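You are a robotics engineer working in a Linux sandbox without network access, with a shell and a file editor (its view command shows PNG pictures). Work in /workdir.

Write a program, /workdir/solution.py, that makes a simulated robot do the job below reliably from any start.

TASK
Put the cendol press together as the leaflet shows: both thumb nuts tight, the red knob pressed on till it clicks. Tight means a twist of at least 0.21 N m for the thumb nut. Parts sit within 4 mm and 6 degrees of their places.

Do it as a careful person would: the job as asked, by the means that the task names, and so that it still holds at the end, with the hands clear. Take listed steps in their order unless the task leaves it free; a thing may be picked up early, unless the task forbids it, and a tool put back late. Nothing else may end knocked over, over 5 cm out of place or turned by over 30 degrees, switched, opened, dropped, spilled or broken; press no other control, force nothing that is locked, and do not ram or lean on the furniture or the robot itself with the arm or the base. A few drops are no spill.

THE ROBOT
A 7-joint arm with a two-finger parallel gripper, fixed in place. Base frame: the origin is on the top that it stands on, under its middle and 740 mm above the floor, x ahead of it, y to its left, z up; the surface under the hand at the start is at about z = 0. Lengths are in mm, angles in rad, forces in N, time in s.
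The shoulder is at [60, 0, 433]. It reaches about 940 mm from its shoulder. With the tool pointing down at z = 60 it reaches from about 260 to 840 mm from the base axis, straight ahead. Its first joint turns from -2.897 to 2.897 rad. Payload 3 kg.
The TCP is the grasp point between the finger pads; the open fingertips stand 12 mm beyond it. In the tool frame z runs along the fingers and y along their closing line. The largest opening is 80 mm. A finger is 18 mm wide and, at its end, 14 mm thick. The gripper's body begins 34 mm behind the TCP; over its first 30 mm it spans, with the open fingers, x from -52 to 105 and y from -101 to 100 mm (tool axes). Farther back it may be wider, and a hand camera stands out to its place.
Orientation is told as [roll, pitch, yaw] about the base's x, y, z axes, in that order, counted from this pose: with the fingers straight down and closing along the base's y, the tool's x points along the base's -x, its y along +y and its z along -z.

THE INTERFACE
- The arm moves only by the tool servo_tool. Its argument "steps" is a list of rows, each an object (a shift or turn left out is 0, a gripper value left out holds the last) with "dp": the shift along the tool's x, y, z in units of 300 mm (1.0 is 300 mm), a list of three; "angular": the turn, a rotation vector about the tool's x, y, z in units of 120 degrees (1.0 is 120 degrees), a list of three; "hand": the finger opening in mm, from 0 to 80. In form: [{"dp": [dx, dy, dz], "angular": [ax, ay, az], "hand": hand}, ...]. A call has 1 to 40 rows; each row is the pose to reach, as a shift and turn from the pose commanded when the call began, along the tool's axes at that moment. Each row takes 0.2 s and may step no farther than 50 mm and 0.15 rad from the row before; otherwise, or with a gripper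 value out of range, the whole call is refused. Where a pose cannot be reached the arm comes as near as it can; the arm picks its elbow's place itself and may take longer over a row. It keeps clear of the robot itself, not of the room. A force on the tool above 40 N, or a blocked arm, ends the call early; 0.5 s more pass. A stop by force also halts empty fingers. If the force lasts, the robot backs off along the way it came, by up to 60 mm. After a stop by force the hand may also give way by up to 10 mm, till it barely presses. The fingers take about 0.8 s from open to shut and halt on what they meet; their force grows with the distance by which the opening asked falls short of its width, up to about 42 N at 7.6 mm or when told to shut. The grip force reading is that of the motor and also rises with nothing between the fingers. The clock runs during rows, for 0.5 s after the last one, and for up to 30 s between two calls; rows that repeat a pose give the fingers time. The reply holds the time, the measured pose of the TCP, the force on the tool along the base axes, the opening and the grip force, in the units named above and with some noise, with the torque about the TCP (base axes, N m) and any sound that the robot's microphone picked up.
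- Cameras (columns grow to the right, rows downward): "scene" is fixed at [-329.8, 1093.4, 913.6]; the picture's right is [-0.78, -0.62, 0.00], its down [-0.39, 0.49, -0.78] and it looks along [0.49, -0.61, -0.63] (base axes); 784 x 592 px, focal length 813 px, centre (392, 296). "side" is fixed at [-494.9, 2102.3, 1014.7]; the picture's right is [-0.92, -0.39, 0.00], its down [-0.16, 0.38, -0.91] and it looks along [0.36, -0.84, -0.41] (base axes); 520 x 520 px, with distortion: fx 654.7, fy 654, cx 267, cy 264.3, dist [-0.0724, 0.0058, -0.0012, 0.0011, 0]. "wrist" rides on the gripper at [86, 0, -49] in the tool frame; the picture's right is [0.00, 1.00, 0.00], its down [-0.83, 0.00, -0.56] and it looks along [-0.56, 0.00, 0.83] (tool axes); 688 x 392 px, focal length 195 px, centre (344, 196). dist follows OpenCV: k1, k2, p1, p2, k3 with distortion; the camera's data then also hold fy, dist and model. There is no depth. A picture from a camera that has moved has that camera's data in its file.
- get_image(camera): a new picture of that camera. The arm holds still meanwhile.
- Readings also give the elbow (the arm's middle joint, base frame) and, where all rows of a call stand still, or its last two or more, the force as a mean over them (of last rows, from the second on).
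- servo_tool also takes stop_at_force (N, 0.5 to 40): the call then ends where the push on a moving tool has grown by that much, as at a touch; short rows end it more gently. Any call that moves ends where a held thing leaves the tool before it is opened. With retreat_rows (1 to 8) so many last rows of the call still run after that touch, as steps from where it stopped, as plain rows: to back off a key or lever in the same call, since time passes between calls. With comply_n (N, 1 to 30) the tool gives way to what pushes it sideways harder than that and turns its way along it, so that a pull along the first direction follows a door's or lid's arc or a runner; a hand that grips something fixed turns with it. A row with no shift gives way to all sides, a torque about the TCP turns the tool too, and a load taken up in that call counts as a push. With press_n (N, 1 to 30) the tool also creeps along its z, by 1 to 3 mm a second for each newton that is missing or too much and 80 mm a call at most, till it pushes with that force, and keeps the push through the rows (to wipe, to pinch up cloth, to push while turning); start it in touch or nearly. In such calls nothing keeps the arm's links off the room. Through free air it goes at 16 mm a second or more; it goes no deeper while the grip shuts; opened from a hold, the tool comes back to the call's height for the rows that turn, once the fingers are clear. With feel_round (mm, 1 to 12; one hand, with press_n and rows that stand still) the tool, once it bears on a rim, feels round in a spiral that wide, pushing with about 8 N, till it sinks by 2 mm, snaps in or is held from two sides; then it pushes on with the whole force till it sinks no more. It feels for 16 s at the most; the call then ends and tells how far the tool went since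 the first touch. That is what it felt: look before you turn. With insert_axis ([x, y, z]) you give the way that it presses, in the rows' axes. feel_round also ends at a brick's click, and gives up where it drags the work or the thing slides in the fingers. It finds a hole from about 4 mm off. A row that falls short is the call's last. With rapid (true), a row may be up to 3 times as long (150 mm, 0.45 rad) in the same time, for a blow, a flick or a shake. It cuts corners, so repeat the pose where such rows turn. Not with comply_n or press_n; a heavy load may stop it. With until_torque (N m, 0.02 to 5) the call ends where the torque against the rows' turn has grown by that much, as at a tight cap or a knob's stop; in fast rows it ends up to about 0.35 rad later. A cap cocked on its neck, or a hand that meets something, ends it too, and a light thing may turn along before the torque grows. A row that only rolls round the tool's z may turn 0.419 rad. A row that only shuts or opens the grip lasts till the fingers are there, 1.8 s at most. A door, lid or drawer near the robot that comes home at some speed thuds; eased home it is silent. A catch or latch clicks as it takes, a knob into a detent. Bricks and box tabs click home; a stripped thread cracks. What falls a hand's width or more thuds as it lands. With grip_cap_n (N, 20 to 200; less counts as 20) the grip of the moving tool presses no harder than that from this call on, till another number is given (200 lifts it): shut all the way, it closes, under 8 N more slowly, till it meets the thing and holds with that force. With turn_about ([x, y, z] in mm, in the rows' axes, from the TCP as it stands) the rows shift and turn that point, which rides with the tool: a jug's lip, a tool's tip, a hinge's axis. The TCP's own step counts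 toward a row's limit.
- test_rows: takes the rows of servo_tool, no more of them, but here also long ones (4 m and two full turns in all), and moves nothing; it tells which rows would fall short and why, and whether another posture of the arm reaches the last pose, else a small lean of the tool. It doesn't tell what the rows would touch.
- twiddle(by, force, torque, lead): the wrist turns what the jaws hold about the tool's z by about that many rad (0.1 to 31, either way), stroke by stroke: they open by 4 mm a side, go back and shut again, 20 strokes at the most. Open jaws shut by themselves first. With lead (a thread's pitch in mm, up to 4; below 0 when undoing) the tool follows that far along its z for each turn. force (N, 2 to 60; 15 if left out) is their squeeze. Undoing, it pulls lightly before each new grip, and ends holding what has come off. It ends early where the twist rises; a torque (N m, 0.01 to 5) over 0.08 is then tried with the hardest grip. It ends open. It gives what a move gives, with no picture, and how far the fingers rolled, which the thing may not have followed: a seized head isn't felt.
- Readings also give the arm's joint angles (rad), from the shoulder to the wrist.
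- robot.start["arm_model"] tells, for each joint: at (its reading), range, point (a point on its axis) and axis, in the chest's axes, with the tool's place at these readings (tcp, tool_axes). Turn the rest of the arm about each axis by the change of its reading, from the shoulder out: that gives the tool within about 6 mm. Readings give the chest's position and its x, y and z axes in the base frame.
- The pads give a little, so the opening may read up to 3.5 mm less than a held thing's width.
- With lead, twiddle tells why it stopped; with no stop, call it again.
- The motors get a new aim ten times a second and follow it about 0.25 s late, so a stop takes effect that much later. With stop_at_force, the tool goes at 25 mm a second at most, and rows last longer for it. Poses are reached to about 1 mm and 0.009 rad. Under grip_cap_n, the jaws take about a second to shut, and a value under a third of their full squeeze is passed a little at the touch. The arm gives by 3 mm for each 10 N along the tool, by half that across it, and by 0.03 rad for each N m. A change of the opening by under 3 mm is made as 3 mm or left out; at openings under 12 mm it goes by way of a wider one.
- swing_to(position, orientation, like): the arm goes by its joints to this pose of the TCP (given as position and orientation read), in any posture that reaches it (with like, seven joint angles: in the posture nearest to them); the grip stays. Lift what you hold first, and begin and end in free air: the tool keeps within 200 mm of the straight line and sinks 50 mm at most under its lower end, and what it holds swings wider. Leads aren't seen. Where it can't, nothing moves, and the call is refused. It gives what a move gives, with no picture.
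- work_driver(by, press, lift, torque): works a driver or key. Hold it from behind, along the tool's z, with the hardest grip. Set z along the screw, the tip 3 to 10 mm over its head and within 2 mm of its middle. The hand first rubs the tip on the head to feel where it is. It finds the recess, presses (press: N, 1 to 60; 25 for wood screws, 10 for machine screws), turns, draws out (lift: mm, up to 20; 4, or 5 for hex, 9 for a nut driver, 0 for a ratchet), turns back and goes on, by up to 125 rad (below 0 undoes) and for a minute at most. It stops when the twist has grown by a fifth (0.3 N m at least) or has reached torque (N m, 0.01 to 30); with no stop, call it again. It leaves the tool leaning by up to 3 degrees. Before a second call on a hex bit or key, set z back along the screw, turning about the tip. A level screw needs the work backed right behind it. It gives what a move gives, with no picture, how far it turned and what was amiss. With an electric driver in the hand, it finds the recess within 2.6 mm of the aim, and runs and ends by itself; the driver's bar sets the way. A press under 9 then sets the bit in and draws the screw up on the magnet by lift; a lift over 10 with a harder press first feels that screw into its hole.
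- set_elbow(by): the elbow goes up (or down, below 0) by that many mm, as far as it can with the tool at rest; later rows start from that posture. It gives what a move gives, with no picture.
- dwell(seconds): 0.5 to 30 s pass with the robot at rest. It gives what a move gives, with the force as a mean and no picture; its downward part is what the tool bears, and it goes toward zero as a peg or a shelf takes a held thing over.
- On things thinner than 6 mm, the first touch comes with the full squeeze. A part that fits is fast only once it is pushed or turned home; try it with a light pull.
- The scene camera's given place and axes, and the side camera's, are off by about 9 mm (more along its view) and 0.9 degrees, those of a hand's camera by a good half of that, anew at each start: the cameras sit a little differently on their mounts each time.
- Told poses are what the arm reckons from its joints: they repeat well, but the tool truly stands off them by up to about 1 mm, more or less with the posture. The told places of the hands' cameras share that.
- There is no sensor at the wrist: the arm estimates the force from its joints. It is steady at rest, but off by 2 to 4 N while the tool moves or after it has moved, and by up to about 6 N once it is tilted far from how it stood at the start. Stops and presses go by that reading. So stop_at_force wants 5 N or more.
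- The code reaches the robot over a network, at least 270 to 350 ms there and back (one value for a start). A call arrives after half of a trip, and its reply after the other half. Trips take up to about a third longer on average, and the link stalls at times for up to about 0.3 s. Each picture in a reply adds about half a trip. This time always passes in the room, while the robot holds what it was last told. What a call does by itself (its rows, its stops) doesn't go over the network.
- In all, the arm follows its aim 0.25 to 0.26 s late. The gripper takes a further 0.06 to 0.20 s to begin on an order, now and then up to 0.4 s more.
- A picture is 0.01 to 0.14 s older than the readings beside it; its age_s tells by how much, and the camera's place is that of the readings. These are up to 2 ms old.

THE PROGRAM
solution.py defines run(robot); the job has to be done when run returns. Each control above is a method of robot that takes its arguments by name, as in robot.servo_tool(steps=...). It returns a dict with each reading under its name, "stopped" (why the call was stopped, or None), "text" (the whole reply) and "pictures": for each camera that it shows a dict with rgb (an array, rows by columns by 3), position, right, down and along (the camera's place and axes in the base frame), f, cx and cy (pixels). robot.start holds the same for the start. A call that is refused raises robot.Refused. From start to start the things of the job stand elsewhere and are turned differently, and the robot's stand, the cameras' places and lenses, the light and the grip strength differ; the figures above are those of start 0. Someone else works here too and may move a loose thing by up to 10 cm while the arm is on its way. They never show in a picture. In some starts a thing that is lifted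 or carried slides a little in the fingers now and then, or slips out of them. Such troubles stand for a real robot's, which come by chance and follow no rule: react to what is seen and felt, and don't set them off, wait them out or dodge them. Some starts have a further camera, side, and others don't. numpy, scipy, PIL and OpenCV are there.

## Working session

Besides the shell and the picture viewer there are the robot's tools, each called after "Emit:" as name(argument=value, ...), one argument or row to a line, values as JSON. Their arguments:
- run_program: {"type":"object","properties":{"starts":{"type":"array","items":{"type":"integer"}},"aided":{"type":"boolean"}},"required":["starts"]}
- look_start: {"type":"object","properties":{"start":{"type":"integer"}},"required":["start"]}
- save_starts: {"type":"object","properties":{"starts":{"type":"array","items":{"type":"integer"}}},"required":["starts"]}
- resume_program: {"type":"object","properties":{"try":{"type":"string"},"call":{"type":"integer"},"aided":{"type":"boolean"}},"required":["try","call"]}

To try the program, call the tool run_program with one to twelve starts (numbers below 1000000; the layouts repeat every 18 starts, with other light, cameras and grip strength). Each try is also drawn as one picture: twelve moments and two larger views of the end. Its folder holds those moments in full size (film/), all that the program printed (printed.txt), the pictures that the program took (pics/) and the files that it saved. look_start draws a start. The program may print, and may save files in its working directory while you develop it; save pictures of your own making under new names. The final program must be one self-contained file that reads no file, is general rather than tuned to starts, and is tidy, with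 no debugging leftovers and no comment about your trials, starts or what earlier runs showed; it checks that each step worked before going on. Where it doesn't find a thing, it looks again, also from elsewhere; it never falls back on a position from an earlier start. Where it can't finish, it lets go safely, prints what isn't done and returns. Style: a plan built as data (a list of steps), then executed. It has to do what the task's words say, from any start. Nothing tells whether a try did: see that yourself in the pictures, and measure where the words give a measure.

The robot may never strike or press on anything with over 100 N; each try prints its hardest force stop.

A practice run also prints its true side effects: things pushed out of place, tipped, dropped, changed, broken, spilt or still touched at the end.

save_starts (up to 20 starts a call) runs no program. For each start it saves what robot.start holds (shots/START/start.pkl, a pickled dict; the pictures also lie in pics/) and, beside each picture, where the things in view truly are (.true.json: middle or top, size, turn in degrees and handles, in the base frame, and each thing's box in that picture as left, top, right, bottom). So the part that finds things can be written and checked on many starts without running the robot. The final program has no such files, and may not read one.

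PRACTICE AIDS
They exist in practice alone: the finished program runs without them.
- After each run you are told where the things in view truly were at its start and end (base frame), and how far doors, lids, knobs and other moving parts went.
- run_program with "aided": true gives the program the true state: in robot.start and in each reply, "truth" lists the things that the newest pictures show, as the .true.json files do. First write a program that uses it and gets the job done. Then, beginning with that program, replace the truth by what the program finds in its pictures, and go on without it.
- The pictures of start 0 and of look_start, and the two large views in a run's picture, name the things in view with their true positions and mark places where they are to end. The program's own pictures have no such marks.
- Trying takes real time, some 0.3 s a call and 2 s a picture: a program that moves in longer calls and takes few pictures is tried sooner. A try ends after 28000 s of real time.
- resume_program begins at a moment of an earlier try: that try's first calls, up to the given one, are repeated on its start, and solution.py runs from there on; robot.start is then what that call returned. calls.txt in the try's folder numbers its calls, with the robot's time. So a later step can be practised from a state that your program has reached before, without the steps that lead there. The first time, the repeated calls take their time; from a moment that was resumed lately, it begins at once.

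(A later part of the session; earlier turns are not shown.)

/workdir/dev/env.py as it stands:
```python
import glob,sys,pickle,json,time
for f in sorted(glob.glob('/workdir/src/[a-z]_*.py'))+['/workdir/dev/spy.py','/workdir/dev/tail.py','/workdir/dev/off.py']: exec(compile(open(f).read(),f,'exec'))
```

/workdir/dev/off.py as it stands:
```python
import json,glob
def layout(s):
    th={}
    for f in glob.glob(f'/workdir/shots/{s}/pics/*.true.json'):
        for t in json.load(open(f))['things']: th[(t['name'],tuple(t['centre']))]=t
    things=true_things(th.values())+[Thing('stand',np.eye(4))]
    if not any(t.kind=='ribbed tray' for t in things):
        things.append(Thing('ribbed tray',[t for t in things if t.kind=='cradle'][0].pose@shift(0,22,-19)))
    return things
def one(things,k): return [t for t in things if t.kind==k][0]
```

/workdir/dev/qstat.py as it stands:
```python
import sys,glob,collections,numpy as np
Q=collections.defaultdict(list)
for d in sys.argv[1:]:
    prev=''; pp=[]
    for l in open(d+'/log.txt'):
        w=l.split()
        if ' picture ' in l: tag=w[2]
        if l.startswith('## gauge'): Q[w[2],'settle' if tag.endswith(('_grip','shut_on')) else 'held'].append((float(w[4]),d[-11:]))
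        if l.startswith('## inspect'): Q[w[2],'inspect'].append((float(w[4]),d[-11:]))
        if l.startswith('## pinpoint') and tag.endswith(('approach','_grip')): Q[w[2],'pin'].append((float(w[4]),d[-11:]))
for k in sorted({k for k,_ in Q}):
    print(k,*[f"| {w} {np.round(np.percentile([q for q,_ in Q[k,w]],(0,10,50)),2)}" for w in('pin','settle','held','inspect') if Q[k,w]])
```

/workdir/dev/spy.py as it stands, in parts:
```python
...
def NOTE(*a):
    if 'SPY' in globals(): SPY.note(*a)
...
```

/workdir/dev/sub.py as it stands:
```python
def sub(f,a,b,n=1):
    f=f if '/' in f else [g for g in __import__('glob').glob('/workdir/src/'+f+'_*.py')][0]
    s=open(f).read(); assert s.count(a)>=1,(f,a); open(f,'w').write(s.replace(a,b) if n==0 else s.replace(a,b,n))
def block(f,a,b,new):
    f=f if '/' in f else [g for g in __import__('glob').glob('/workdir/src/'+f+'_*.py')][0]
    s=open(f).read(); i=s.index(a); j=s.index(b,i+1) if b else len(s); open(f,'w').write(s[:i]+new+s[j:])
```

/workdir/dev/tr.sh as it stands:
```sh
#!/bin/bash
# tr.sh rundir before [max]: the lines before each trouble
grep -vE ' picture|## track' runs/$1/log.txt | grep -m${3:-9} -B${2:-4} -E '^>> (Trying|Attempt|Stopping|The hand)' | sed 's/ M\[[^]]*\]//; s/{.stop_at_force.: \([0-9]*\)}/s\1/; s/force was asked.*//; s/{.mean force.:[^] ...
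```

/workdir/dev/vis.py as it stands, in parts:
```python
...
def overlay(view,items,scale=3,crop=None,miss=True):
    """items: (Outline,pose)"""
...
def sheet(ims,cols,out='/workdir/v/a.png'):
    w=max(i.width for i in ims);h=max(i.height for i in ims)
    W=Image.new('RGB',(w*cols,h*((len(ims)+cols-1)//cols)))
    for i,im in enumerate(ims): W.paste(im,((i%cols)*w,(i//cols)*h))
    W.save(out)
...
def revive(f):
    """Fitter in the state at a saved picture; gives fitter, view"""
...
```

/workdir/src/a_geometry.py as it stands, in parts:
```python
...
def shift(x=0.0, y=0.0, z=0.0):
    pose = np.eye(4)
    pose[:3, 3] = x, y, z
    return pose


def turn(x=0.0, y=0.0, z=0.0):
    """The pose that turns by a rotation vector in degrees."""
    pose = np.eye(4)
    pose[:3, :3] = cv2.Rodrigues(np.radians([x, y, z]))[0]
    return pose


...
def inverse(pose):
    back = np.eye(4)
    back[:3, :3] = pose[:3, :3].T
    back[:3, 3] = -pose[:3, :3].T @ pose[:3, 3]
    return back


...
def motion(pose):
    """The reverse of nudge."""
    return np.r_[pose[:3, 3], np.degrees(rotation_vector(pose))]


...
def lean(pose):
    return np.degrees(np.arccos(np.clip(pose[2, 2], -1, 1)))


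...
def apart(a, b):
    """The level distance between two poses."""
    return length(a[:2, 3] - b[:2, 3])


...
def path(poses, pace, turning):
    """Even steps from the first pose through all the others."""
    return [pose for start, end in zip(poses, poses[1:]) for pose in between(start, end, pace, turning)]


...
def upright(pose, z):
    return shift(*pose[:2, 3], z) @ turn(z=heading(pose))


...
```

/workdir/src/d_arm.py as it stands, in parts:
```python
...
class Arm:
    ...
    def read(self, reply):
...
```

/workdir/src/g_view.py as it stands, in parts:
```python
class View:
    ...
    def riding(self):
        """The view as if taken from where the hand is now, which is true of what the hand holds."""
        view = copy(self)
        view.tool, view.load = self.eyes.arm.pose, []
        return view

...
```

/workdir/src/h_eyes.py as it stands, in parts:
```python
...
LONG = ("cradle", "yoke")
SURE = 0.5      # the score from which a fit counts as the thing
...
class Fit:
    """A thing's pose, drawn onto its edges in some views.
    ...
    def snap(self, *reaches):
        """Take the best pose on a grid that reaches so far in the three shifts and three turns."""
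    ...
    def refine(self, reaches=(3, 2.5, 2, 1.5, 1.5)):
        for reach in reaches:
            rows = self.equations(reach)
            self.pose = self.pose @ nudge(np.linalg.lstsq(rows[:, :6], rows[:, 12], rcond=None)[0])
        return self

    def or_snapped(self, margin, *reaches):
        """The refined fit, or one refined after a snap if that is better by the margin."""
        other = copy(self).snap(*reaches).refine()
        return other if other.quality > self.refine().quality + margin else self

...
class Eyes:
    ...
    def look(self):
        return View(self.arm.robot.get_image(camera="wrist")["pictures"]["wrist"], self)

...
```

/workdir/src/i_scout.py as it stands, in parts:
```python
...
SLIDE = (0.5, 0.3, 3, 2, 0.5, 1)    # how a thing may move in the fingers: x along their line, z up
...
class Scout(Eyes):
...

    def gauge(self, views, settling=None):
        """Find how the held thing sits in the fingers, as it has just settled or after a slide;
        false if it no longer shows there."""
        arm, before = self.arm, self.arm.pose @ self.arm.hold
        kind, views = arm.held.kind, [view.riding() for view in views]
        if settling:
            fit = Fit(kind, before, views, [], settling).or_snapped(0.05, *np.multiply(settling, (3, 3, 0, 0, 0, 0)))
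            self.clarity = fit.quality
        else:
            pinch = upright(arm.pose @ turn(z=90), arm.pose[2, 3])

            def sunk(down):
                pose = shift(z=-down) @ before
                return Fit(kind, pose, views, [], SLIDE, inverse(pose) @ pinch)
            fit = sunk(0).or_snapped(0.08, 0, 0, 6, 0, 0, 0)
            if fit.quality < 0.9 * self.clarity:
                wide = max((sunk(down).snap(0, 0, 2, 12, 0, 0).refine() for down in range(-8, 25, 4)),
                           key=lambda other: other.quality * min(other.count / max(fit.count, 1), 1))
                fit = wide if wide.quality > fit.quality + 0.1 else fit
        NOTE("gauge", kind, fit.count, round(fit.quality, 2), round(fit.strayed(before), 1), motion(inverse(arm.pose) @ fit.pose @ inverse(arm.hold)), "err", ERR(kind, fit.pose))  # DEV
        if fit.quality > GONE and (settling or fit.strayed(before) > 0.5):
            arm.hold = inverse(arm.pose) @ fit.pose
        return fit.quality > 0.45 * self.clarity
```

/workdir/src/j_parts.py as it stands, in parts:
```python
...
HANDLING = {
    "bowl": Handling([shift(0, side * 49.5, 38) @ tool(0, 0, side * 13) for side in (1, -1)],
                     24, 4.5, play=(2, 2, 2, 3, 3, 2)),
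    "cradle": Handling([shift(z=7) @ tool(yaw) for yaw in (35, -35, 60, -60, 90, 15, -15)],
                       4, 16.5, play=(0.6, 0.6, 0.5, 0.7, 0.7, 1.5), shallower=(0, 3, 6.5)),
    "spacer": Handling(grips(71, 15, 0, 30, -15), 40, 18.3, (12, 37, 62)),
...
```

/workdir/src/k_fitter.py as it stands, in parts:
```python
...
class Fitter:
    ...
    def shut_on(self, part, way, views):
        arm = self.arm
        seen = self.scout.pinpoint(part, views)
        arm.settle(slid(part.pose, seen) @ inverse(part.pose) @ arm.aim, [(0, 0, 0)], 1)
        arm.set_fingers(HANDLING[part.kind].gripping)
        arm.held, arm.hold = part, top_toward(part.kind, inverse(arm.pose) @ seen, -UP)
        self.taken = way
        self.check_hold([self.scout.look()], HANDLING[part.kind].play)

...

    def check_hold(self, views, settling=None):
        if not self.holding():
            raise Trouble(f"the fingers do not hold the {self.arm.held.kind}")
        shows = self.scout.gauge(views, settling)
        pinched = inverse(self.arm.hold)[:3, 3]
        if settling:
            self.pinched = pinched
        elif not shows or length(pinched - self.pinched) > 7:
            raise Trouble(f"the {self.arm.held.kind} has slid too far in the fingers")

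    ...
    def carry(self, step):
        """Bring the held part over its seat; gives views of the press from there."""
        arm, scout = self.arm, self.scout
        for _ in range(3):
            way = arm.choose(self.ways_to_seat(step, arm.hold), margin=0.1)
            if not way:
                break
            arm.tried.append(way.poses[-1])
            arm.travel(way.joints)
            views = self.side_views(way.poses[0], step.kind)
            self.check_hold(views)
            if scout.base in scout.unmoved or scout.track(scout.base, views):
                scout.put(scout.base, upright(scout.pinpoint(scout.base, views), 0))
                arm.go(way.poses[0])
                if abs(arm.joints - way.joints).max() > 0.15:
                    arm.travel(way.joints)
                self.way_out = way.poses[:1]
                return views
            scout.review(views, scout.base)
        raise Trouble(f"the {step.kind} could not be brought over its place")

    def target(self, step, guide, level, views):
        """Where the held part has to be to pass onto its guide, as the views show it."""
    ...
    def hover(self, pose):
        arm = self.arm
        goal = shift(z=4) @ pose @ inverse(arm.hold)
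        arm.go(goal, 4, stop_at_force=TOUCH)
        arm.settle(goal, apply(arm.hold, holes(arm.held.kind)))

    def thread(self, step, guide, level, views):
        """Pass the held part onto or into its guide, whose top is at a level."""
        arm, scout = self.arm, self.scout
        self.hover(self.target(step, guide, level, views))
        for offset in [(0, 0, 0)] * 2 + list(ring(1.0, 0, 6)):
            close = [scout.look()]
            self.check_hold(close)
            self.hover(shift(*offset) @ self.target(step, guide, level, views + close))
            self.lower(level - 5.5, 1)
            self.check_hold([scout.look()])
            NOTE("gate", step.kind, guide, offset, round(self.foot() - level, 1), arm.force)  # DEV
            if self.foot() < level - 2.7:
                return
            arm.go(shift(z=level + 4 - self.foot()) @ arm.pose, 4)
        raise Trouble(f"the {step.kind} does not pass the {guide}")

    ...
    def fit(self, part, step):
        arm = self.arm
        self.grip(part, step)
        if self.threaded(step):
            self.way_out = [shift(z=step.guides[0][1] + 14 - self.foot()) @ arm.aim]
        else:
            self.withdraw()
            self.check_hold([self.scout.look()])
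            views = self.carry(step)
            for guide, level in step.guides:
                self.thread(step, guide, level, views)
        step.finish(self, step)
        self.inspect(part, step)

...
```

```bash
cd /workdir && grep -B9 -A4 "passed its limit" runs/060_start63/log.txt | sed -E 's/ q\[[^]]*\]//; s/.mean force.: \[[^]]*\]//' | cut -c1-220; W=200 dev/tr.sh 060_start69 6; grep -B6 -A3 "passed its limit" runs/044_start9/log.txt | cut -c1-220
```

```text
## pinpoint post 60 0.71 [ 0.06 -0.11 -0.29 -0.    0.    0.  ] err [-0.5  0.8 -0.3]
## pinpoint post 73 0.72 [-0.2  -0.03  0.28 -0.   -0.    0.  ] err [-0.7  0.1  0.3]
100 t177.2 servo2 {'stop_at_force': 13} p[315.7,181.8,187.4] o[-0.003,-0.053,0.583] F[0.7,-0.1,-0.5] M[-0.04,0.08,-0.11] w16.9/0.1  
101 t178.2 servo1  p[316.0,180.8,187.6] o[-0.001,-0.053,0.583] F[0.5,0.1,-0.8] M[-0.22,-0.02,-0.2] w16.9/0.1  
102 t179.3 servo1  p[316.7,181.3,187.0] o[-0.003,-0.053,0.594] F[0.2,-0.3,-1.1] M[0.1,0.1,-0.13] w16.9/0.0  
103 t180.4 servo1  p[316.2,180.8,187.8] o[-0.004,-0.05,0.583] F[0.3,0.1,-1.6] M[-0.03,0.0,-0.03] w16.9/0.1  
104 t181.4 servo1  p[316.2,180.9,187.9] o[-0.003,-0.052,0.583] F[0.2,0.1,-1.6] M[-0.02,-0.01,-0.03] w16.9/0.1  
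105 t182.5 servo1  p[316.2,180.9,187.3] o[-0.003,-0.053,0.594] F[0.5,-0.1,-1.5] M[0.01,0.04,-0.08] w16.9/0.0  
106 t183.5 servo1  p[315.5,181.7,188.1] o[-0.004,-0.051,0.583] F[-0.2,0.0,-2.0] M[0.04,0.0,-0.02] w17.2/0.1  
107 t185.7 servo11 {'stop_at_force': 13} p[315.7,181.9,184.6] o[-0.004,-0.051,0.583] F[0.3,0.0,-2.3] M[0.06,-0.04,0.04] w16.9/0.0 stopped in row 7: the force on the tool passed its limit at  
108 picture cradle_thread
## gauge cradle 95 0.61 1.4 [-0.08  0.61  0.39  0.    0.21  0.3 ] err [-0.3 -0.3  1.6  0.3]
## gate cradle post (0, 0, 0) 0.9 [ 0.3  0.  -2.3]
109 t187.3 servo1  p[315.8,181.9,187.0] o[-0.004,-0.051,0.583] F[-0.1,1.0,-2.4] M[-0.06,-0.1,-0.16] w16.9/0.0  
--
## pinpoint post 60 0.71 [ 0.06 -0.11 -0.29 -0.    0.    0.  ] err [-0.5  0.8 -0.3]
## pinpoint post 73 0.72 [-0.2  -0.03  0.28 -0.   -0.    0.  ] err [-0.7  0.1  0.3]
122 t201.2 servo1 {'stop_at_force': 13} p[317.2,181.2,188.9] o[-0.006,-0.052,0.597] F[0.7,0.2,-2.1] M[-0.06,0.05,-0.07] w16.9/0.1  
123 t202.3 servo1  p[316.9,182.0,188.3] o[-0.006,-0.052,0.597] F[0.7,0.2,-1.7] M[-0.01,0.03,0.05] w16.9/0.2  
124 t203.3 servo1  p[316.4,180.4,188.9] o[-0.006,-0.052,0.597] F[0.3,0.4,-2.5] M[-0.12,-0.01,-0.12] w16.9/0.0  
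125 t204.4 servo1  p[316.3,180.4,188.9] o[-0.006,-0.052,0.597] F[0.4,0.4,-2.4] M[-0.12,-0.01,-0.13] w17.2/0.0  
126 t205.5 servo1  p[317.3,181.1,188.4] o[-0.006,-0.052,0.597] F[0.9,0.4,-2.6] M[-0.12,0.09,-0.03] w17.2/0.1  
127 t206.6 servo1  p[316.6,181.8,188.6] o[-0.006,-0.052,0.597] F[0.9,0.1,-2.5] M[-0.05,0.13,-0.05] w17.2/0.0  
128 t207.6 servo1  p[316.3,180.7,188.7] o[-0.006,-0.052,0.597] F[0.7,0.1,-2.4] M[0.02,0.01,-0.05] w17.2/0.1  
129 t209.9 servo10 {'stop_at_force': 13} p[316.5,180.8,183.1] o[-0.006,-0.052,0.597] F[1.8,0.5,-2.5] M[0.03,0.24,0.02] w16.9/0.1 stopped in row 8: the force on the tool passed its limit at  
130 picture cradle_thread
## gauge cradle 95 0.76 0.2 [ 0.01  0.13  0.13 -0.07 -0.04 -0.04] err [-0.9  0.4  0.3 -0.2]
## gate cradle post [0. 1. 0.] -1.5 [ 1.8  0.5 -2.5]
131 t211.7 servo2  p[316.8,180.9,189.0] o[-0.006,-0.052,0.597] F[1.4,0.3,-2.8] M[-0.05,0.04,-0.19] w16.9/0.1  
313 t578.1 servo1 p[457.4,158.6,189.9] o[.0,.731,.002] F[-.9,-1.7,-3.3] w69.7/.1 q[.37,.46,-.07,2.1,.23,1.3,.14] }
315 t581.0 servo7 p[457.7,158.7,94.9] o[.0,.733,.0] F[-.7,-1.7,-1.5] w69.7/.2 q[.35,.69,-.05,2.04,.26,1.14,.11] 
MOVED layer cake [643. 211. -215.] [593. 261. -215.] tilt 0
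pinpoint lid 153 .75 [-.07 -.31 .89 -. -. -.] err [-.1 -.5 .9]
317 t584.6 servo11 s10 p[457.2,159.0,45.3] o[.0,.731,.0] F[1.3,-2.4,-.8] w69.7/.1 q[.35,.81,-.04,1.98,.26,1.07,.09] 
318 t586.7 servo6 s9 p[457.5,159.1,34.8] o[-.004,.731,-.001] F[-.3,-2.9,-.9] w69.7/.0 q[.35,.84,-.04,1.97,.26,1.06,.09] stopped in row 6: the force on the tool changed by as much a 
>> Attempt 1 at the lid: the arm was stopped on its way.
96 t171.6 servo10 {'stop_at_force': 13} p[317.7,181.1,178.1] o[-0.005,-0.004,-2.543] F[1.3,1.9,-0.1] M[-0.14,0.12,0.32] w17.3/0.1 q[0.65,-0.01,-0.03,2.98,0.03,0.18,-3.15]  
97 picture cradle_thread
## gauge cradle 94 0.73 0.2 [ 0.03  0.07  0.04 -0.03 -0.03 -0.02] err [ 0.4  0.2  0.4 -0.1]
## gate cradle post (0, 0, 0) -6.3 [ 1.3  1.9 -0.1]
98 t180.9 servo40 {'stop_at_force': 13} p[317.7,181.1,99.7] o[-0.005,-0.004,-2.543] F[-0.2,2.0,-1.1] M[-0.22,0.04,0.24] w17.3/0.0 q[0.59,0.37,0.03,2.89,0.06,-0.12,-3.18]  
99 t183.6 servo9 {'stop_at_force': 13} p[317.7,181.2,82.4] o[-0.005,-0.002,-2.543] F[-0.2,2.2,-0.1] M[-0.3,-0.11,0.2] w17.3/0.1 q[0.59,0.45,0.03,2.86,0.05,-0.17,-3.17]  
100 t186.2 servo8 {'stop_at_force': 13} p[317.7,180.8,77.0] o[-0.004,0.0,-2.543] F[0.7,0.9,0.0] M[-0.04,-0.11,0.22] w17.0/0.0 q[0.59,0.47,0.03,2.86,0.05,-0.19,-3.17] stopped in row 8: the force on the tool passed its lim
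## down cradle 0.4 [0.7 0.9 0. ]
101 t192.0 servo1  p[317.7,180.8,77.0] o[-0.004,-0.002,-2.543] F[-0.2,1.0,0.3] M[-0.1,-0.09,0.15] w17.3/0.1 q[0.59,0.47,0.03,2.86,0.05,-0.19,-3.17]  {'mean force': [0.07,1.05,0.43]}
102 t193.2 servo1 {'grip_cap_n': 200} p[317.8,180.7,76.9] o[-0.004,-0.002,-2.543] F[0.2,1.3,0.1] M[-0.08,0.02,0.08] w4.6/0.0 q[0.59,0.47,0.03,2.86,0.05,-0.18,-3.17]  {'mean force': [0.05,1.84,0.51]}
```

```bash
cd /workdir && awk '/STEP cradle/{f=1} /STEP spacer/{f=0} f' runs/060_start63/log.txt | grep -v "pinpoint\|picture" | sed -E 's/ F\[[^]]*\] M\[[^]]*\]//; s/.mean force.: \[[^]]*\]//; s/\{.stop_at_force.: /s/; s/ t[0-9.]+ / /; s/ w[0-9./]+//' | cut -c1-150 | sed -n '14,75p'; for f in runs/059*/log.txt runs/060*/log.txt; do grep "## gate" $f | awk -v f=$f '{k=$3" "$4; c[k]++} END{for(k in c){ n=(k~/spacer|nut/)?2:1; if(c[k]>n) print f,k,c[k]}}'; done
```

```text
## track cradle 119 0.77 [ 0.41  0.23 -0.12 -0.    0.    0.05]
## track spacer 63 0.7 [-0.25 -0.7   0.29  0.01  0.    0.  ]
## track nut 62 0.77 [ 0.42 -0.26 -0.32  0.    0.    0.  ]
## track nut 41 0.71 [-0.   -0.18 -0.1  -0.    0.   -0.  ]
73 servo11 s10} p[259.6,-62.7,40.9] o[0.0,0.002,-0.92] q[0.36,0.66,-0.29,2.71,2.42,0.27,-1.39]  
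74 servo5 s9} p[260.1,-62.6,25.8] o[0.0,0.004,-0.92] q[0.37,0.72,-0.29,2.68,2.45,0.3,-1.4]  
76 servo1 {'grip_cap_n': 200} p[260.0,-62.6,26.0] o[0.0,0.002,-0.92] q[0.37,0.72,-0.29,2.68,2.45,0.3,-1.4]  {}
## gauge cradle 92 0.33 1.0 [ 0.3  -0.09 -0.3  -0.33  0.01  0.08] err [-0.4  0.4  0.2  1.1]
78 servo2 s22} p[259.8,-62.5,40.5] o[0.0,0.004,-0.921] q[0.37,0.66,-0.29,2.71,2.42,0.27,-1.38]  
79 servo7 s22} p[260.3,-62.6,90.5] o[-0.255,0.341,-0.965] q[0.35,0.39,-0.42,2.9,0.7,0.39,0.14]  
80 servo13 s22} p[259.2,-62.9,189.1] o[-0.358,0.456,-1.004] q[0.52,-0.12,-0.88,2.93,-0.14,0.87,0.72]  
## gauge cradle 95 0.4 2.0 [ 0.35 -0.66 -1.13 -0.43  0.3   0.02] err [-2.7 -0.1 31.9  0.9]
82 swing  p[316.1,182.2,227.6] o[-0.023,0.099,0.576] q[0.82,-0.21,-0.23,2.93,-0.14,0.52,0.15]  
83 servo3  p[316.8,182.0,197.1] o[-0.014,0.002,0.573] q[0.82,-0.1,-0.23,2.99,-0.15,0.26,0.15]  
84 servo4  p[321.6,239.0,207.5] o[-0.016,0.002,0.573] q[0.89,-0.05,-0.16,2.87,-0.07,0.33,0.23]  
86 servo6  p[370.3,162.6,207.5] o[-0.013,0.002,0.574] q[0.75,-0.06,-0.29,2.88,-0.1,0.32,-0.02]  
## gauge cradle 190 0.5 0.5 [-0.07 -0.45 -0.29  0.26  0.68 -0.16] err [-0.4 -2.   3.2  1.8]
## track base 300 0.77 [-0.25 -0.13 -0.41  0.03 -0.01  0.03]
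88 servo4  p[317.2,182.0,197.0] o[-0.015,0.0,0.573] q[0.78,-0.1,-0.2,2.98,-0.14,0.26,0.15]  
89 servo3 s13} p[316.4,181.7,187.2] o[-0.005,-0.017,0.572] q[0.8,-0.05,-0.21,3.0,-0.09,0.18,0.11]  
90 servo1  p[316.4,181.8,186.8] o[-0.005,-0.017,0.572] q[0.8,-0.05,-0.21,2.99,-0.09,0.18,0.11]  
91 servo1  p[315.6,182.7,187.1] o[-0.005,-0.017,0.572] q[0.8,-0.05,-0.2,2.99,-0.09,0.18,0.12]  
92 servo1  p[316.3,181.7,187.7] o[-0.005,-0.017,0.572] q[0.8,-0.06,-0.21,3.0,-0.09,0.18,0.11]  
93 servo1  p[316.3,181.8,187.7] o[-0.005,-0.017,0.572] q[0.8,-0.06,-0.21,2.99,-0.09,0.18,0.11]  
## gauge cradle 95 0.48 0.1 [-0.02  0.07  0.04  0.03  0.08 -0.07] err [ 0.6 -1.7  3.3  1.8]
95 servo1 s13} p[316.3,181.8,187.2] o[-0.005,-0.017,0.572] q[0.8,-0.05,-0.21,2.99,-0.09,0.18,0.11]  
96 servo10 s13} p[316.2,182.3,181.9] o[0.005,-0.002,0.572] q[0.82,-0.03,-0.2,2.98,0.0,0.18,0.04]  
## gauge cradle 96 0.49 5.0 [-0.23  0.45  0.11  0.18  2.27  0.38] err [ 0.2 -0.8  5.5  1.3]
## gate cradle post (0, 0, 0) 2.2 [ 3.6 -3.6 10.1]
98 servo2  p[316.0,182.3,182.9] o[0.005,0.002,0.571] q[0.82,-0.03,-0.2,2.98,-0.0,0.19,0.04]  
## gauge cradle 95 0.55 0.8 [-0.12  0.25  0.17  0.18 -0.07  0.39] err [-0.  -0.6  5.3  0.8]
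100 servo2 s13} p[315.7,181.8,187.4] o[-0.003,-0.053,0.583] q[0.78,-0.05,-0.19,3.02,-0.1,0.13,0.11]  
101 servo1  p[316.0,180.8,187.6] o[-0.001,-0.053,0.583] q[0.78,-0.05,-0.2,3.02,-0.1,0.13,0.1]  
102 servo1  p[316.7,181.3,187.0] o[-0.003,-0.053,0.594] q[0.78,-0.05,-0.2,3.01,-0.1,0.13,0.09]  
103 servo1  p[316.2,180.8,187.8] o[-0.004,-0.05,0.583] q[0.78,-0.05,-0.19,3.01,-0.1,0.13,0.11]  
104 servo1  p[316.2,180.9,187.9] o[-0.003,-0.052,0.583] q[0.78,-0.05,-0.2,3.01,-0.1,0.13,0.1]  
105 servo1  p[316.2,180.9,187.3] o[-0.003,-0.053,0.594] q[0.78,-0.05,-0.2,3.01,-0.1,0.13,0.09]  
106 servo1  p[315.5,181.7,188.1] o[-0.004,-0.051,0.583] q[0.78,-0.06,-0.19,3.01,-0.11,0.13,0.11]  
107 servo11 s13} p[315.7,181.9,184.6] o[-0.004,-0.051,0.583] q[0.78,-0.04,-0.19,3.01,-0.09,0.12,0.1] stopped in row 7: the force on the tool passed it
## gauge cradle 95 0.61 1.4 [-0.08  0.61  0.39  0.    0.21  0.3 ] err [-0.3 -0.3  1.6  0.3]
## gate cradle post (0, 0, 0) 0.9 [ 0.3  0.  -2.3]
109 servo1  p[315.8,181.9,187.0] o[-0.004,-0.051,0.583] q[0.78,-0.05,-0.19,3.01,-0.1,0.13,0.11]  
## gauge cradle 94 0.73 0.7 [-0.11  0.72  0.65 -0.3  -0.35  0.3 ] err [-0.5  0.4  0.3 -0. ]
111 servo1 s13} p[317.2,181.1,188.3] o[-0.004,-0.051,0.599] q[0.78,-0.06,-0.2,3.01,-0.1,0.13,0.08]  
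112 servo1  p[318.1,180.0,188.7] o[-0.004,-0.051,0.599] q[0.78,-0.06,-0.2,3.01,-0.1,0.14,0.08]  
113 servo1  p[317.4,181.1,188.3] o[-0.004,-0.051,0.599] q[0.78,-0.06,-0.2,3.01,-0.1,0.13,0.09]  
114 servo1  p[317.9,179.7,188.6] o[-0.004,-0.051,0.599] q[0.78,-0.06,-0.2,3.01,-0.1,0.14,0.08]  
115 servo1  p[317.3,180.9,188.0] o[-0.003,-0.051,0.59] q[0.78,-0.05,-0.2,3.01,-0.1,0.13,0.1]  
116 servo1  p[317.2,180.8,188.9] o[-0.004,-0.051,0.599] q[0.78,-0.06,-0.2,3.01,-0.1,0.14,0.09]  
117 servo1  p[317.9,180.7,188.6] o[-0.003,-0.049,0.599] q[0.78,-0.06,-0.2,3.01,-0.1,0.14,0.08]  
118 servo11 s13} p[317.6,180.2,183.2] o[-0.006,-0.052,0.597] q[0.78,-0.03,-0.2,3.01,-0.1,0.11,0.09] stopped in row 9: the force on the tool changed by
## gauge cradle 95 0.73 0.1 [-0.01  0.13  0.13 -0.08 -0.11 -0.01] err [-0.7  0.8  0.4 -0.2]
## gate cradle post [0.87 0.5  0.  ] -1.4 [ 0.1  1.  -1.8]
120 servo2  p[317.9,180.1,188.4] o[-0.006,-0.052,0.597] q[0.77,-0.06,-0.19,3.01,-0.12,0.13,0.1]  
## gauge cradle 95 0.75 0.2 [ 0.    0.15  0.14 -0.08 -0.12 -0.01] err [-0.5  0.7 -0.4 -0.2]
122 servo1 s13} p[317.2,181.2,188.9] o[-0.006,-0.052,0.597] q[0.78,-0.06,-0.19,3.01,-0.12,0.13,0.1]  
123 servo1  p[316.9,182.0,188.3] o[-0.006,-0.052,0.597] q[0.78,-0.06,-0.19,3.01,-0.12,0.13,0.1]  
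124 servo1  p[316.4,180.4,188.9] o[-0.006,-0.052,0.597] q[0.77,-0.06,-0.19,3.02,-0.12,0.13,0.1]  
125 servo1  p[316.3,180.4,188.9] o[-0.006,-0.052,0.597] q[0.77,-0.06,-0.19,3.02,-0.12,0.13,0.1]  
126 servo1  p[317.3,181.1,188.4] o[-0.006,-0.052,0.597] q[0.78,-0.06,-0.19,3.01,-0.12,0.13,0.1]  
127 servo1  p[316.6,181.8,188.6] o[-0.006,-0.052,0.597] q[0.78,-0.06,-0.19,3.01,-0.12,0.13,0.1]  
128 servo1  p[316.3,180.7,188.7] o[-0.006,-0.052,0.597] q[0.77,-0.06,-0.19,3.02,-0.12,0.13,0.1]  
runs/060_start63/log.txt cradle post 5
```

```bash
cd /workdir && cat dev/gaugetest.py dev/two.sh; cat > /tmp/g.py <<'E'
exec(open('/workdir/dev/vis.py').read())
ims=[]
for n in ('075','077','081','094'):
    F,v=revive(f'/workdir/runs/060_start63/{n}_*.pkl'); a=F.arm
    part=one(a.things,'cradle'); pose=a.pose@a.hold if a.held else part.pose
    v=v.riding() if a.held else v
    t=[t for t in v.pic['truth'] if 'cradle' in t['name']]
    f=Fit('cradle',pose,[v],[],(0.6,0.6,0.5,0.7,0.7,1.5)).refine()
    g=Fit('cradle',pose,[v],[],(2,2,3,3,3,3)).snap(0,0,4,4,4,3).refine()
    print(n,t,round(f.quality,2),round(g.quality,2),motion(inverse(pose)@g.pose).round(1),g.pose[:3,3].round(1),round(lean(g.pose),1))
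    ims.append(overlay(v,[(o,f.pose) for o in f.outlines],2,(330,250)))
sheet(ims,2)
E
python3 /tmp/g.py
```

```text
# replays the gauges of runs; prints the worst errors against the truth (centre, mm)
exec(open('/workdir/dev/vis.py').read())
for d in sys.argv[1:]:
    fs=sorted(glob.glob(f'/workdir/runs/{d}/*.pkl'),key=lambda f:int(f.split('/')[-1].split('_')[0])); hold=None; out={}; pend=[]
    for f in fs:
        p=pickle.load(open(f,'rb'))
        if p.get('held') is None: hold=None; continue
        if 'tour' in f: continue
        F,v=revive(f); a=F.arm; k=a.held.kind; pend.append(v)
        if 'side_views' in f and len(pend)<2: continue
        for w in pend: w.eyes=F.scout
        if hold is None: F.scout.gauge(pend,HANDLING[k].play); cl=F.scout.clarity; key=v.tag[:7]
        else: a.hold=hold; F.scout.clarity=cl; F.scout.gauge(pend); cl=F.scout.clarity
        hold=a.hold; pend=[]
        c=apply(v.tool@hold,(0,0,height(k)/2)); T=[t for t in p['truth'] if NAMES.get(t['name'],t['name'])==k]
        if T: t=min(T,key=lambda t:length(t['centre']-c)); out.setdefault(key,[]).append((length(t['centre']-c),abs(lean(v.tool@hold)-t['tilt'])))
    print(d,*[f'{k} {np.max(e,0)[0]:.1f}/{np.max(e,0)[1]:.0f}' for k,e in out.items() if np.max(e)>2],flush=True)
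#!/bin/bash
# two.sh script args... : splits args over two processes
export OMP_NUM_THREADS=1 OPENBLAS_NUM_THREADS=1
s=$1; shift; n=$(( ($#+1)/2 )); a=("$@")
python3 $s "${a[@]:0:n}" > /tmp/1 2>&1 & python3 $s "${a[@]:n}" > /tmp/2 2>&1; wait; cat /tmp/1 /tmp/2
075 [{'name': 'cradle plate', 'centre': [259.0, -63.0, 23.0], 'size': [184.0, 58.0, 8.0], 'yaw': -88.0, 'tilt': 0, 'foot_top_z': [19.0, 27.0]}] 0.81 0.82 [ 0.2  0.2 -0.2  0.1 -0.  -0.1] [259.9 -62.8  18.8] 0.1
077 [{'name': 'cradle plate', 'centre': [260.0, -63.0, 23.0], 'size': [184.0, 58.0, 8.0], 'yaw': -89.0, 'tilt': 0, 'foot_top_z': [19.0, 27.0]}] 0.33 0.83 [-0.6  0.8  0.2  0.  -0.  -1.6] [260.6 -62.2  19.1] 0.1
081 [{'name': 'cradle plate', 'centre': [258.0, -62.0, 187.0], 'size': [184.0, 58.0, 8.0], 'yaw': -92.0, 'tilt': 33, 'foot_top_z': [153.0, 220.0]}] 0.3 0.76 [-0.5  1.1 -0.2 -0.1 -0.3 -1.5] [256.2 -61.2 183. ] 32.5
094 [{'name': 'cradle plate', 'centre': [316.0, 182.0, 185.0], 'size': [184.0, 58.0, 8.0], 'yaw': -4.0, 'tilt': 1, 'foot_top_z': [179.0, 191.0]}] 0.48 0.61 [-0.2 -0.9 -0.2  1.9 -1.  -1.5] [316.4 179.4 182.1] 2.3
```

View /workdir/v/a.png

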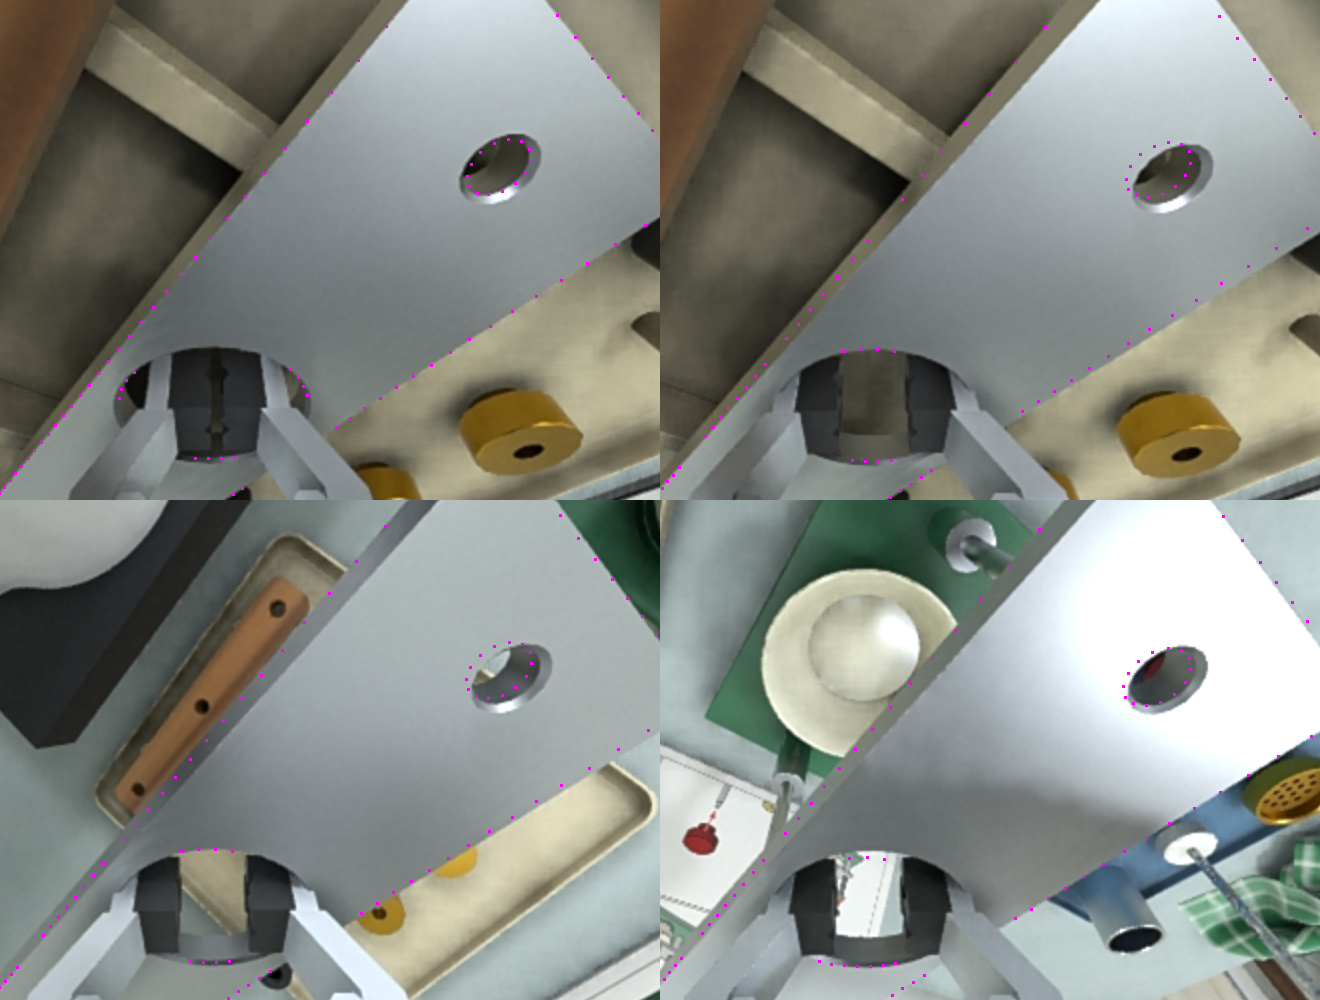

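```bash
cd /workdir && R=$(ls runs | grep -E '^0(59|60)' | tr '\n' ' '); dev/two.sh dev/gaugetest.py $R; cat > /tmp/e.py <<'E'
import sys; sys.path.insert(0,'dev')
from sub import *
block('i','        kind, views = arm.held.kind, [view.riding()','        NOTE("gauge"','''        kind, views = arm.held.kind, [view.riding() for view in views]
        spin = 3 * (kind in LONG)
        if settling:
            fit = Fit(kind, before, views, [], settling)
            fit = fit.or_snapped(0.05, 3 * settling[0], 3 * settling[1], 0, 0, 0, spin)
            self.clarity = max(fit.quality, SURE + 0.1)
        else:
            pinch = upright(arm.pose @ turn(z=90), arm.pose[2, 3])

            def sunk(down):
                pose = shift(z=-down) @ before
                return Fit(kind, pose, views, [], SLIDE, inverse(pose) @ pinch)
            fit = sunk(0).or_snapped(0.08, 0, 0, 6, 0, 0, 0)
            if fit.quality < 0.9 * self.clarity:
                wide = max((sunk(down).snap(0, 0, 2, 12, 0, spin).refine() for down in range(-8, 25, 4)),
                           key=lambda other: other.quality * min(other.count / max(fit.count, 1), 1))
                fit = wide if wide.quality > fit.quality + 0.1 else fit
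''')
E
python3 /tmp/e.py; echo; dev/two.sh dev/gaugetest.py $R; python3 dev/qstat.py runs/059* runs/060*
```

```text
059_start54 045_bow 3.4/1
059_start55 048_bow 2.1/1
059_start56 042_bow 2.4/1
059_start57 042_bow 2.7/1 340_lid 2.1/0
059_start58 041_bow 2.0/1
059_start59 434_lid 2.5/2
059_start60 346_lid 1.8/4 461_nut 4.2/1
059_start61
060_start62
060_start63 077_cra 2.6/1
060_start64
060_start65 045_bow 2.5/1
060_start66 349_lid 2.3/2
060_start67
060_start68 042_bow 2.2/1
060_start69 042_bow 3.2/0
060_start70 042_bow 3.7/0
060_start71

059_start54 045_bow 3.4/1
059_start55 048_bow 2.1/1
059_start56 042_bow 2.4/1
059_start57 042_bow 2.7/1 340_lid 2.1/0
059_start58 041_bow 2.0/1
059_start59 434_lid 2.5/2
059_start60 346_lid 1.8/4 461_nut 4.2/1
059_start61
060_start62
060_start63
060_start64
060_start65 045_bow 2.5/1
060_start66 349_lid 2.3/2
060_start67
060_start68 042_bow 2.2/1
060_start69 042_bow 3.2/0
060_start70 042_bow 3.7/0
060_start71
barrel | pin [0.61 0.66 0.72] | settle [0.51 0.55 0.68] | held [0.52 0.69 0.79] | inspect [0.65 0.73 0.78]
bowl | pin [0.85 0.89 0.94] | settle [0.64 0.69 0.85] | held [0.47 0.64 0.8 ] | inspect [0.92 0.96 0.98]
cradle | pin [0.69 0.74 0.8 ] | settle [0.33 0.53 0.68] | held [0.4  0.55 0.72] | inspect [0.77 0.79 0.82]
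knob | pin [0.59 0.62 0.66] | settle [0.51 0.54 0.6 ] | held [0.51 0.54 0.59] | inspect [0.47 0.63 0.68]
lid | pin [0.66 0.69 0.79] | settle [0.58 0.65 0.73] | held [0.54 0.65 0.74] | inspect [0.64 0.71 0.75]
nut | pin [0.72 0.78 0.85] | settle [0.52 0.83 0.88] | held [0.39 0.76 0.88] | inspect [0.65 0.74 0.82]
plunger | pin [0.76 0.81 0.87] | settle [0.76 0.8  0.86] | held [0.65 0.76 0.84] | inspect [0.46 0.56 0.63]
sieve | pin [0.68 0.76 0.82] | settle [0.64 0.76 0.84] | held [0.57 0.75 0.82] | inspect [0.58 0.7  0.78]
spacer | pin [0.8  0.83 0.89] | settle [0.75 0.79 0.87] | held [0.79 0.85 0.89] | inspect [0.74 0.84 0.92]
yoke | pin [0.63 0.69 0.77] | settle [0.72 0.75 0.81] | held [0.7  0.77 0.84] | inspect [0.7  0.75 0.84]
```

```bash
cd /workdir && grep -E "^(45[5-9]|4[678][0-9]) |## (gauge|gate|pinpoint) nut" runs/059_start60/log.txt | sed -E 's/ F\[[^]]*\] M\[[^]]*\]//; s/ q\[[^]]*\]//; s/.mean force.: \[[^]]*\]//; s/\{.stop_at_force.: /s/; s/ t[0-9.]+ / /' | grep -E "nut|^45|^46[01]" | head -24| cut -c1-140; cat > /tmp/g.py <<'E'
exec(open('/workdir/dev/vis.py').read())
ims=[]
fs=sorted(glob.glob('/workdir/runs/059_start60/4[5-7]*_nut*.pkl'))
for n in fs[2:8]:
    F,v=revive(n); a=F.arm
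    part=min((t for t in a.things if t.kind=='nut'),key=lambda t:apart(t.pose,a.pose)); pose=a.pose@a.hold if a.held else part.pose
    v=v.riding() if a.held else v
    f=Fit('nut',pose,[v],[],(2,2,0.3,0.7,0.7,1.5)).refine()
    g=Fit('nut',pose,[v],[],(2,2,3,3,3,3)).snap(3,3,4,4,4,0).refine()
    print(v.tag,round(f.quality,2),round(g.quality,2),motion(inverse(pose)@g.pose).round(1))
    ims.append(overlay(v,[(o,f.pose) for o in f.outlines],4,(100,90)))
sheet(ims,3)
E
python3 /tmp/g.py
```

```text
455 servo7  p[210.1,-298.0,85.9] o[-0.003,-0.002,-1.047] w44.5/0.1  
456 picture nut_approach
## pinpoint nut 122 0.9 [-0.09 -0.23 -0.22  0.    0.   -0.  ] err [-0.5 -0.7 -0.2]
457 servo11 s10} p[210.4,-298.8,35.5] o[-0.003,-0.002,-1.045] w44.5/0.0  
458 servo6 s9} p[210.8,-299.1,21.2] o[-0.003,-0.004,-1.045] w44.5/0.1  
459 picture nut_approach
## pinpoint nut 183 0.85 [-0.25  0.15  0.33  0.    0.   -0.  ] err [-0.8 -0.6  0.3]
460 servo1 {'grip_cap_n': 200} p[210.7,-298.9,21.3] o[0.001,0.0,-1.048] w28.1/44.7  {}
461 picture nut_shut_on
## gauge nut 39 0.87 0.5 [ 0.28  0.35  0.01 -0.09  0.16  0.  ] err [-0.6 -0.1  0.3]
465 picture nut_fit
## gauge nut 39 0.9 0.2 [-0.02  0.01  0.02 -0.04  0.54  0.  ] err [-0.2  0.4 -0.3]
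468 picture nut_side_views
470 picture nut_side_views
## gauge nut 78 0.46 0.1 [-0.01  0.04  0.02  0.02  0.47  0.  ] err [0.2 0.  4.1]
473 picture nut_thread
## gauge nut 42 0.8 6.4 [-0.04  0.01  3.85  0.02  0.69  0.  ] err [-0.5 -0.3 -0.2]
477 picture nut_thread
## gauge nut 43 0.67 0.2 [ 0.03  0.01 -0.01 -0.05  0.74 -0.  ] err [-0.3 -0.5 -0.2]
## gate nut post (0, 0, 0) -6.2 [0.1 1.1 2.4]
## pinpoint nut 122 0.85 [ 0.2  -0.09 -0.08  0.    0.   -0.  ] err [ 0.4 -0.5 -0.1]
## pinpoint nut 183 0.85 [-0.11  0.03  0.2   0.    0.    0.  ] err [ 0.3 -0.5  0.2]
## gauge nut 40 0.88 0.2 [ 0.15 -0.14 -0.06  0.01  0.09 -0.  ] err [-0.9 -0.5  0.3]
## gauge nut 41 0.85 0.1 [-0.02 -0.01 -0.02  0.02  0.4  -0.  ] err [ 0.   0.  -0.1]
459_nut_approach 0.83 0.83 [-0.6  0.5  0.6  0.9  0.3  0.1]
461_nut_shut_on 0.87 0.88 [-0.   1.1  0.3  0.9 -0.1 -0. ]
465_nut_fit 0.9 0.9 [ 0.1 -0.  -0.1  0.5  0.1  0. ]
468_nut_side_views 0.83 0.85 [ 0.  -0.1 -0.1  0.3  0.5 -0. ]
470_nut_side_views 0.08 0.88 [ 0.4 -0.5 -4.2  0.1 -0.2  0. ]
473_nut_thread 0.09 0.81 [ 0.3 -0.2 -4.1  0.5 -0.1 -0. ]
```

View /workdir/v/a.png

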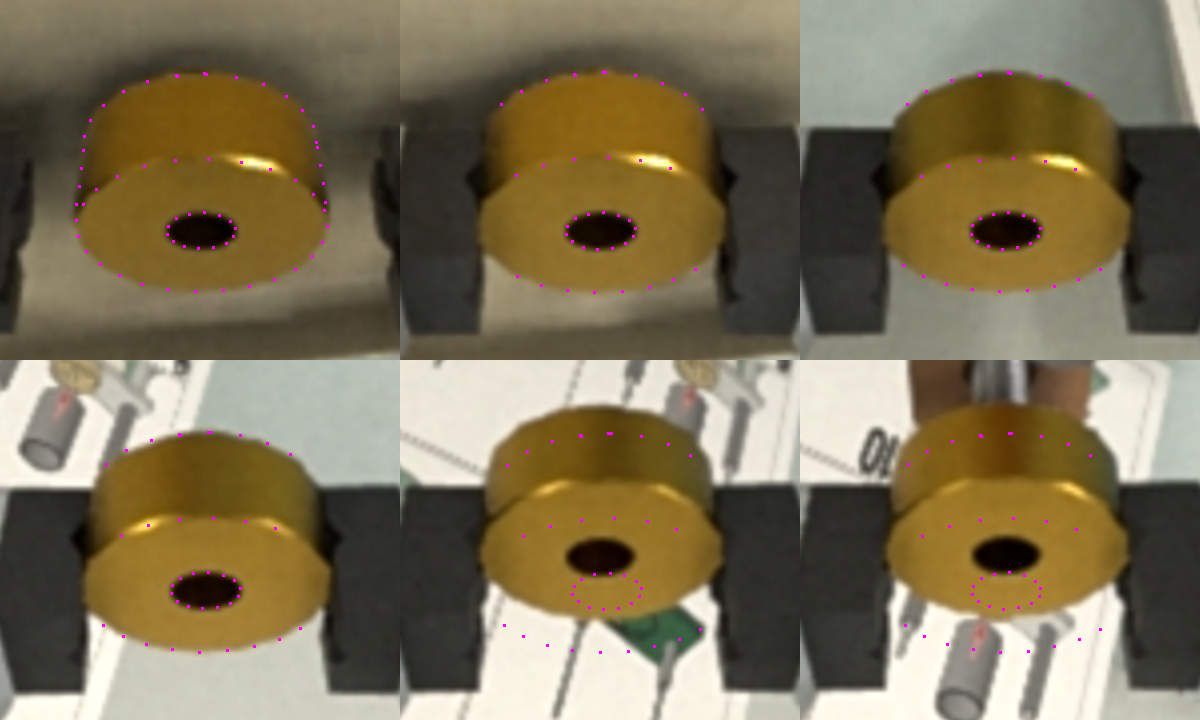

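```bash
cd /workdir && cat > /tmp/e.py <<'E'
import sys; sys.path.insert(0,'dev')
from sub import *
sub('k','self.check_hold([self.scout.look()], HANDLING','self.check_hold(self.scout.look(), HANDLING')
sub('k','def check_hold(self, views, settling=None):','def check_hold(self, view, settling=None):')
sub('k','self.scout.gauge(views, settling)','self.scout.gauge(view, settling)')
sub('k','            self.check_hold(views)\n','            self.check_hold(views[-1])\n')
sub('k','''            close = [scout.look()]
            self.check_hold(close)
            self.hover(shift(*offset) @ self.target(step, guide, level, views + close))''','''            close = scout.look()
            self.check_hold(close)
            self.hover(shift(*offset) @ self.target(step, guide, level, views + [close]))''')
sub('k','self.check_hold([scout.look()])','self.check_hold(scout.look())')
sub('k','self.check_hold([self.scout.look()])','self.check_hold(self.scout.look())')
sub('i','def gauge(self, views, settling=None):','def gauge(self, view, settling=None):')
sub('i','[view.riding() for view in views]','[view.riding()]')
sub('g','"""The view as if taken from where the hand is now, which is true of what the hand holds."""','"""The view as it bears on what the hand holds: tied to the hand\'s reading, with nothing hidden by that thing."""')
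sub('dev/gaugetest.py','F.scout.gauge(pend,H','F.scout.gauge(pend[-1],H')
sub('dev/gaugetest.py','F.scout.gauge(pend)','F.scout.gauge(pend[-1])')
E
python3 /tmp/e.py; cat dev/env.py dev/plantest.py
```

```text
import glob,sys,pickle,json,time
for f in sorted(glob.glob('/workdir/src/[a-z]_*.py'))+['/workdir/dev/spy.py','/workdir/dev/tail.py','/workdir/dev/off.py']: exec(compile(open(f).read(),f,'exec'))
exec(open('/workdir/dev/vis.py').read())
fitted=pickle.load(open('/workdir/dev/fitted.pkl','rb'))
for s in map(int,sys.argv[1:]):
    class R: start=pickle.load(open(f'/workdir/shots/{s}/start.pkl','rb'))
    F=Fitter(R); arm=F.arm; arm.things+=[Thing(k,p) for k,p in fitted[s]]; F.scout.base=one(arm.things,'base'); arm.things.append(Thing('fence',one(arm.things,'leaflet').pose@shift(y=97)))
    L=one(arm.things,'leaflet').pose; arm.things.append(Thing('fence',L@turn(z=-90)@shift(y=(inverse(L)@one(arm.things,'ribbed tray').pose)[0,3]+290)))
    out=[]; t0=time.time()
    def route(j):
        arm.joints=arm.aloft(arm.joints)
        try:
            r=arm.clear_route(arm.aloft(j)); g=min(arm.gap(q) for a,b in zip(r,r[1:]) for q in np.linspace(a,b,20))
            if g<15: out.append(f'gap{g:.0f}')
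        except Trouble: out.append('NOROUTE')
        arm.joints=j
    for st in PLAN:
        part=min((t for t in arm.things if t.kind==st.kind and t.seat is None),key=lambda t:apart(t.pose,F.seat(st)))
        w=F.way_to_grip(part,st)
        if not w and st.kind=='yoke':
            got=[]; F.approach=lambda p,w:got.append(w)
            try: F.draw_out(part); h=inverse(one(arm.things,'ribbed tray').pose)@got[0].poses[-1]; out.append(f'HOOK x{h[0,3]:.0f} r{arm.room(got[0].poses,got[0].opening):.1f}')
            except Trouble: out.append('NOHOOK')
            part.pose=one(arm.things,'ribbed tray').pose@shift(0,-9,19); w=F.way_to_grip(part,st)
        if w:
            hold=inverse(w.poses[-1])@part.pose; r=arm.room(w.poses,w.opening,part); e=servoed(w.joints[None],w.poses)[1][0]
            p=arm.choose(F.ways_to_seat(st,hold),part); r2=arm.room(p.poses,p.opening,part); route(w.joints); arm.width=HANDLING[st.kind].width; arm.held,arm.hold=part,hold; route(p.joints); arm.held=None; arm.joints=posture_near(shift(z=40)@p.poses[-1],p.joints) if p.poses[0][2,3]<p.poses[1][2,3]+40 else p.joints
            out.append(f'{st.kind[:3]} {r:.0f}/{r2:.0f}'+''.join(f' {n}{e:.0f}'+'F'*int(abs(x.joints[4])>1.3) for n,x in(('e',w),('s',p)) for e in servoed(x.joints[None],x.poses)[1] if e>2.5))
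        else: out.append(st.kind+' NONE')
        part.seat=shift(st.x,0,st.z); part.pose=F.seat(st)
    print(s,'|'.join(out),f'{time.time()-t0:.0f}s',flush=True)
```

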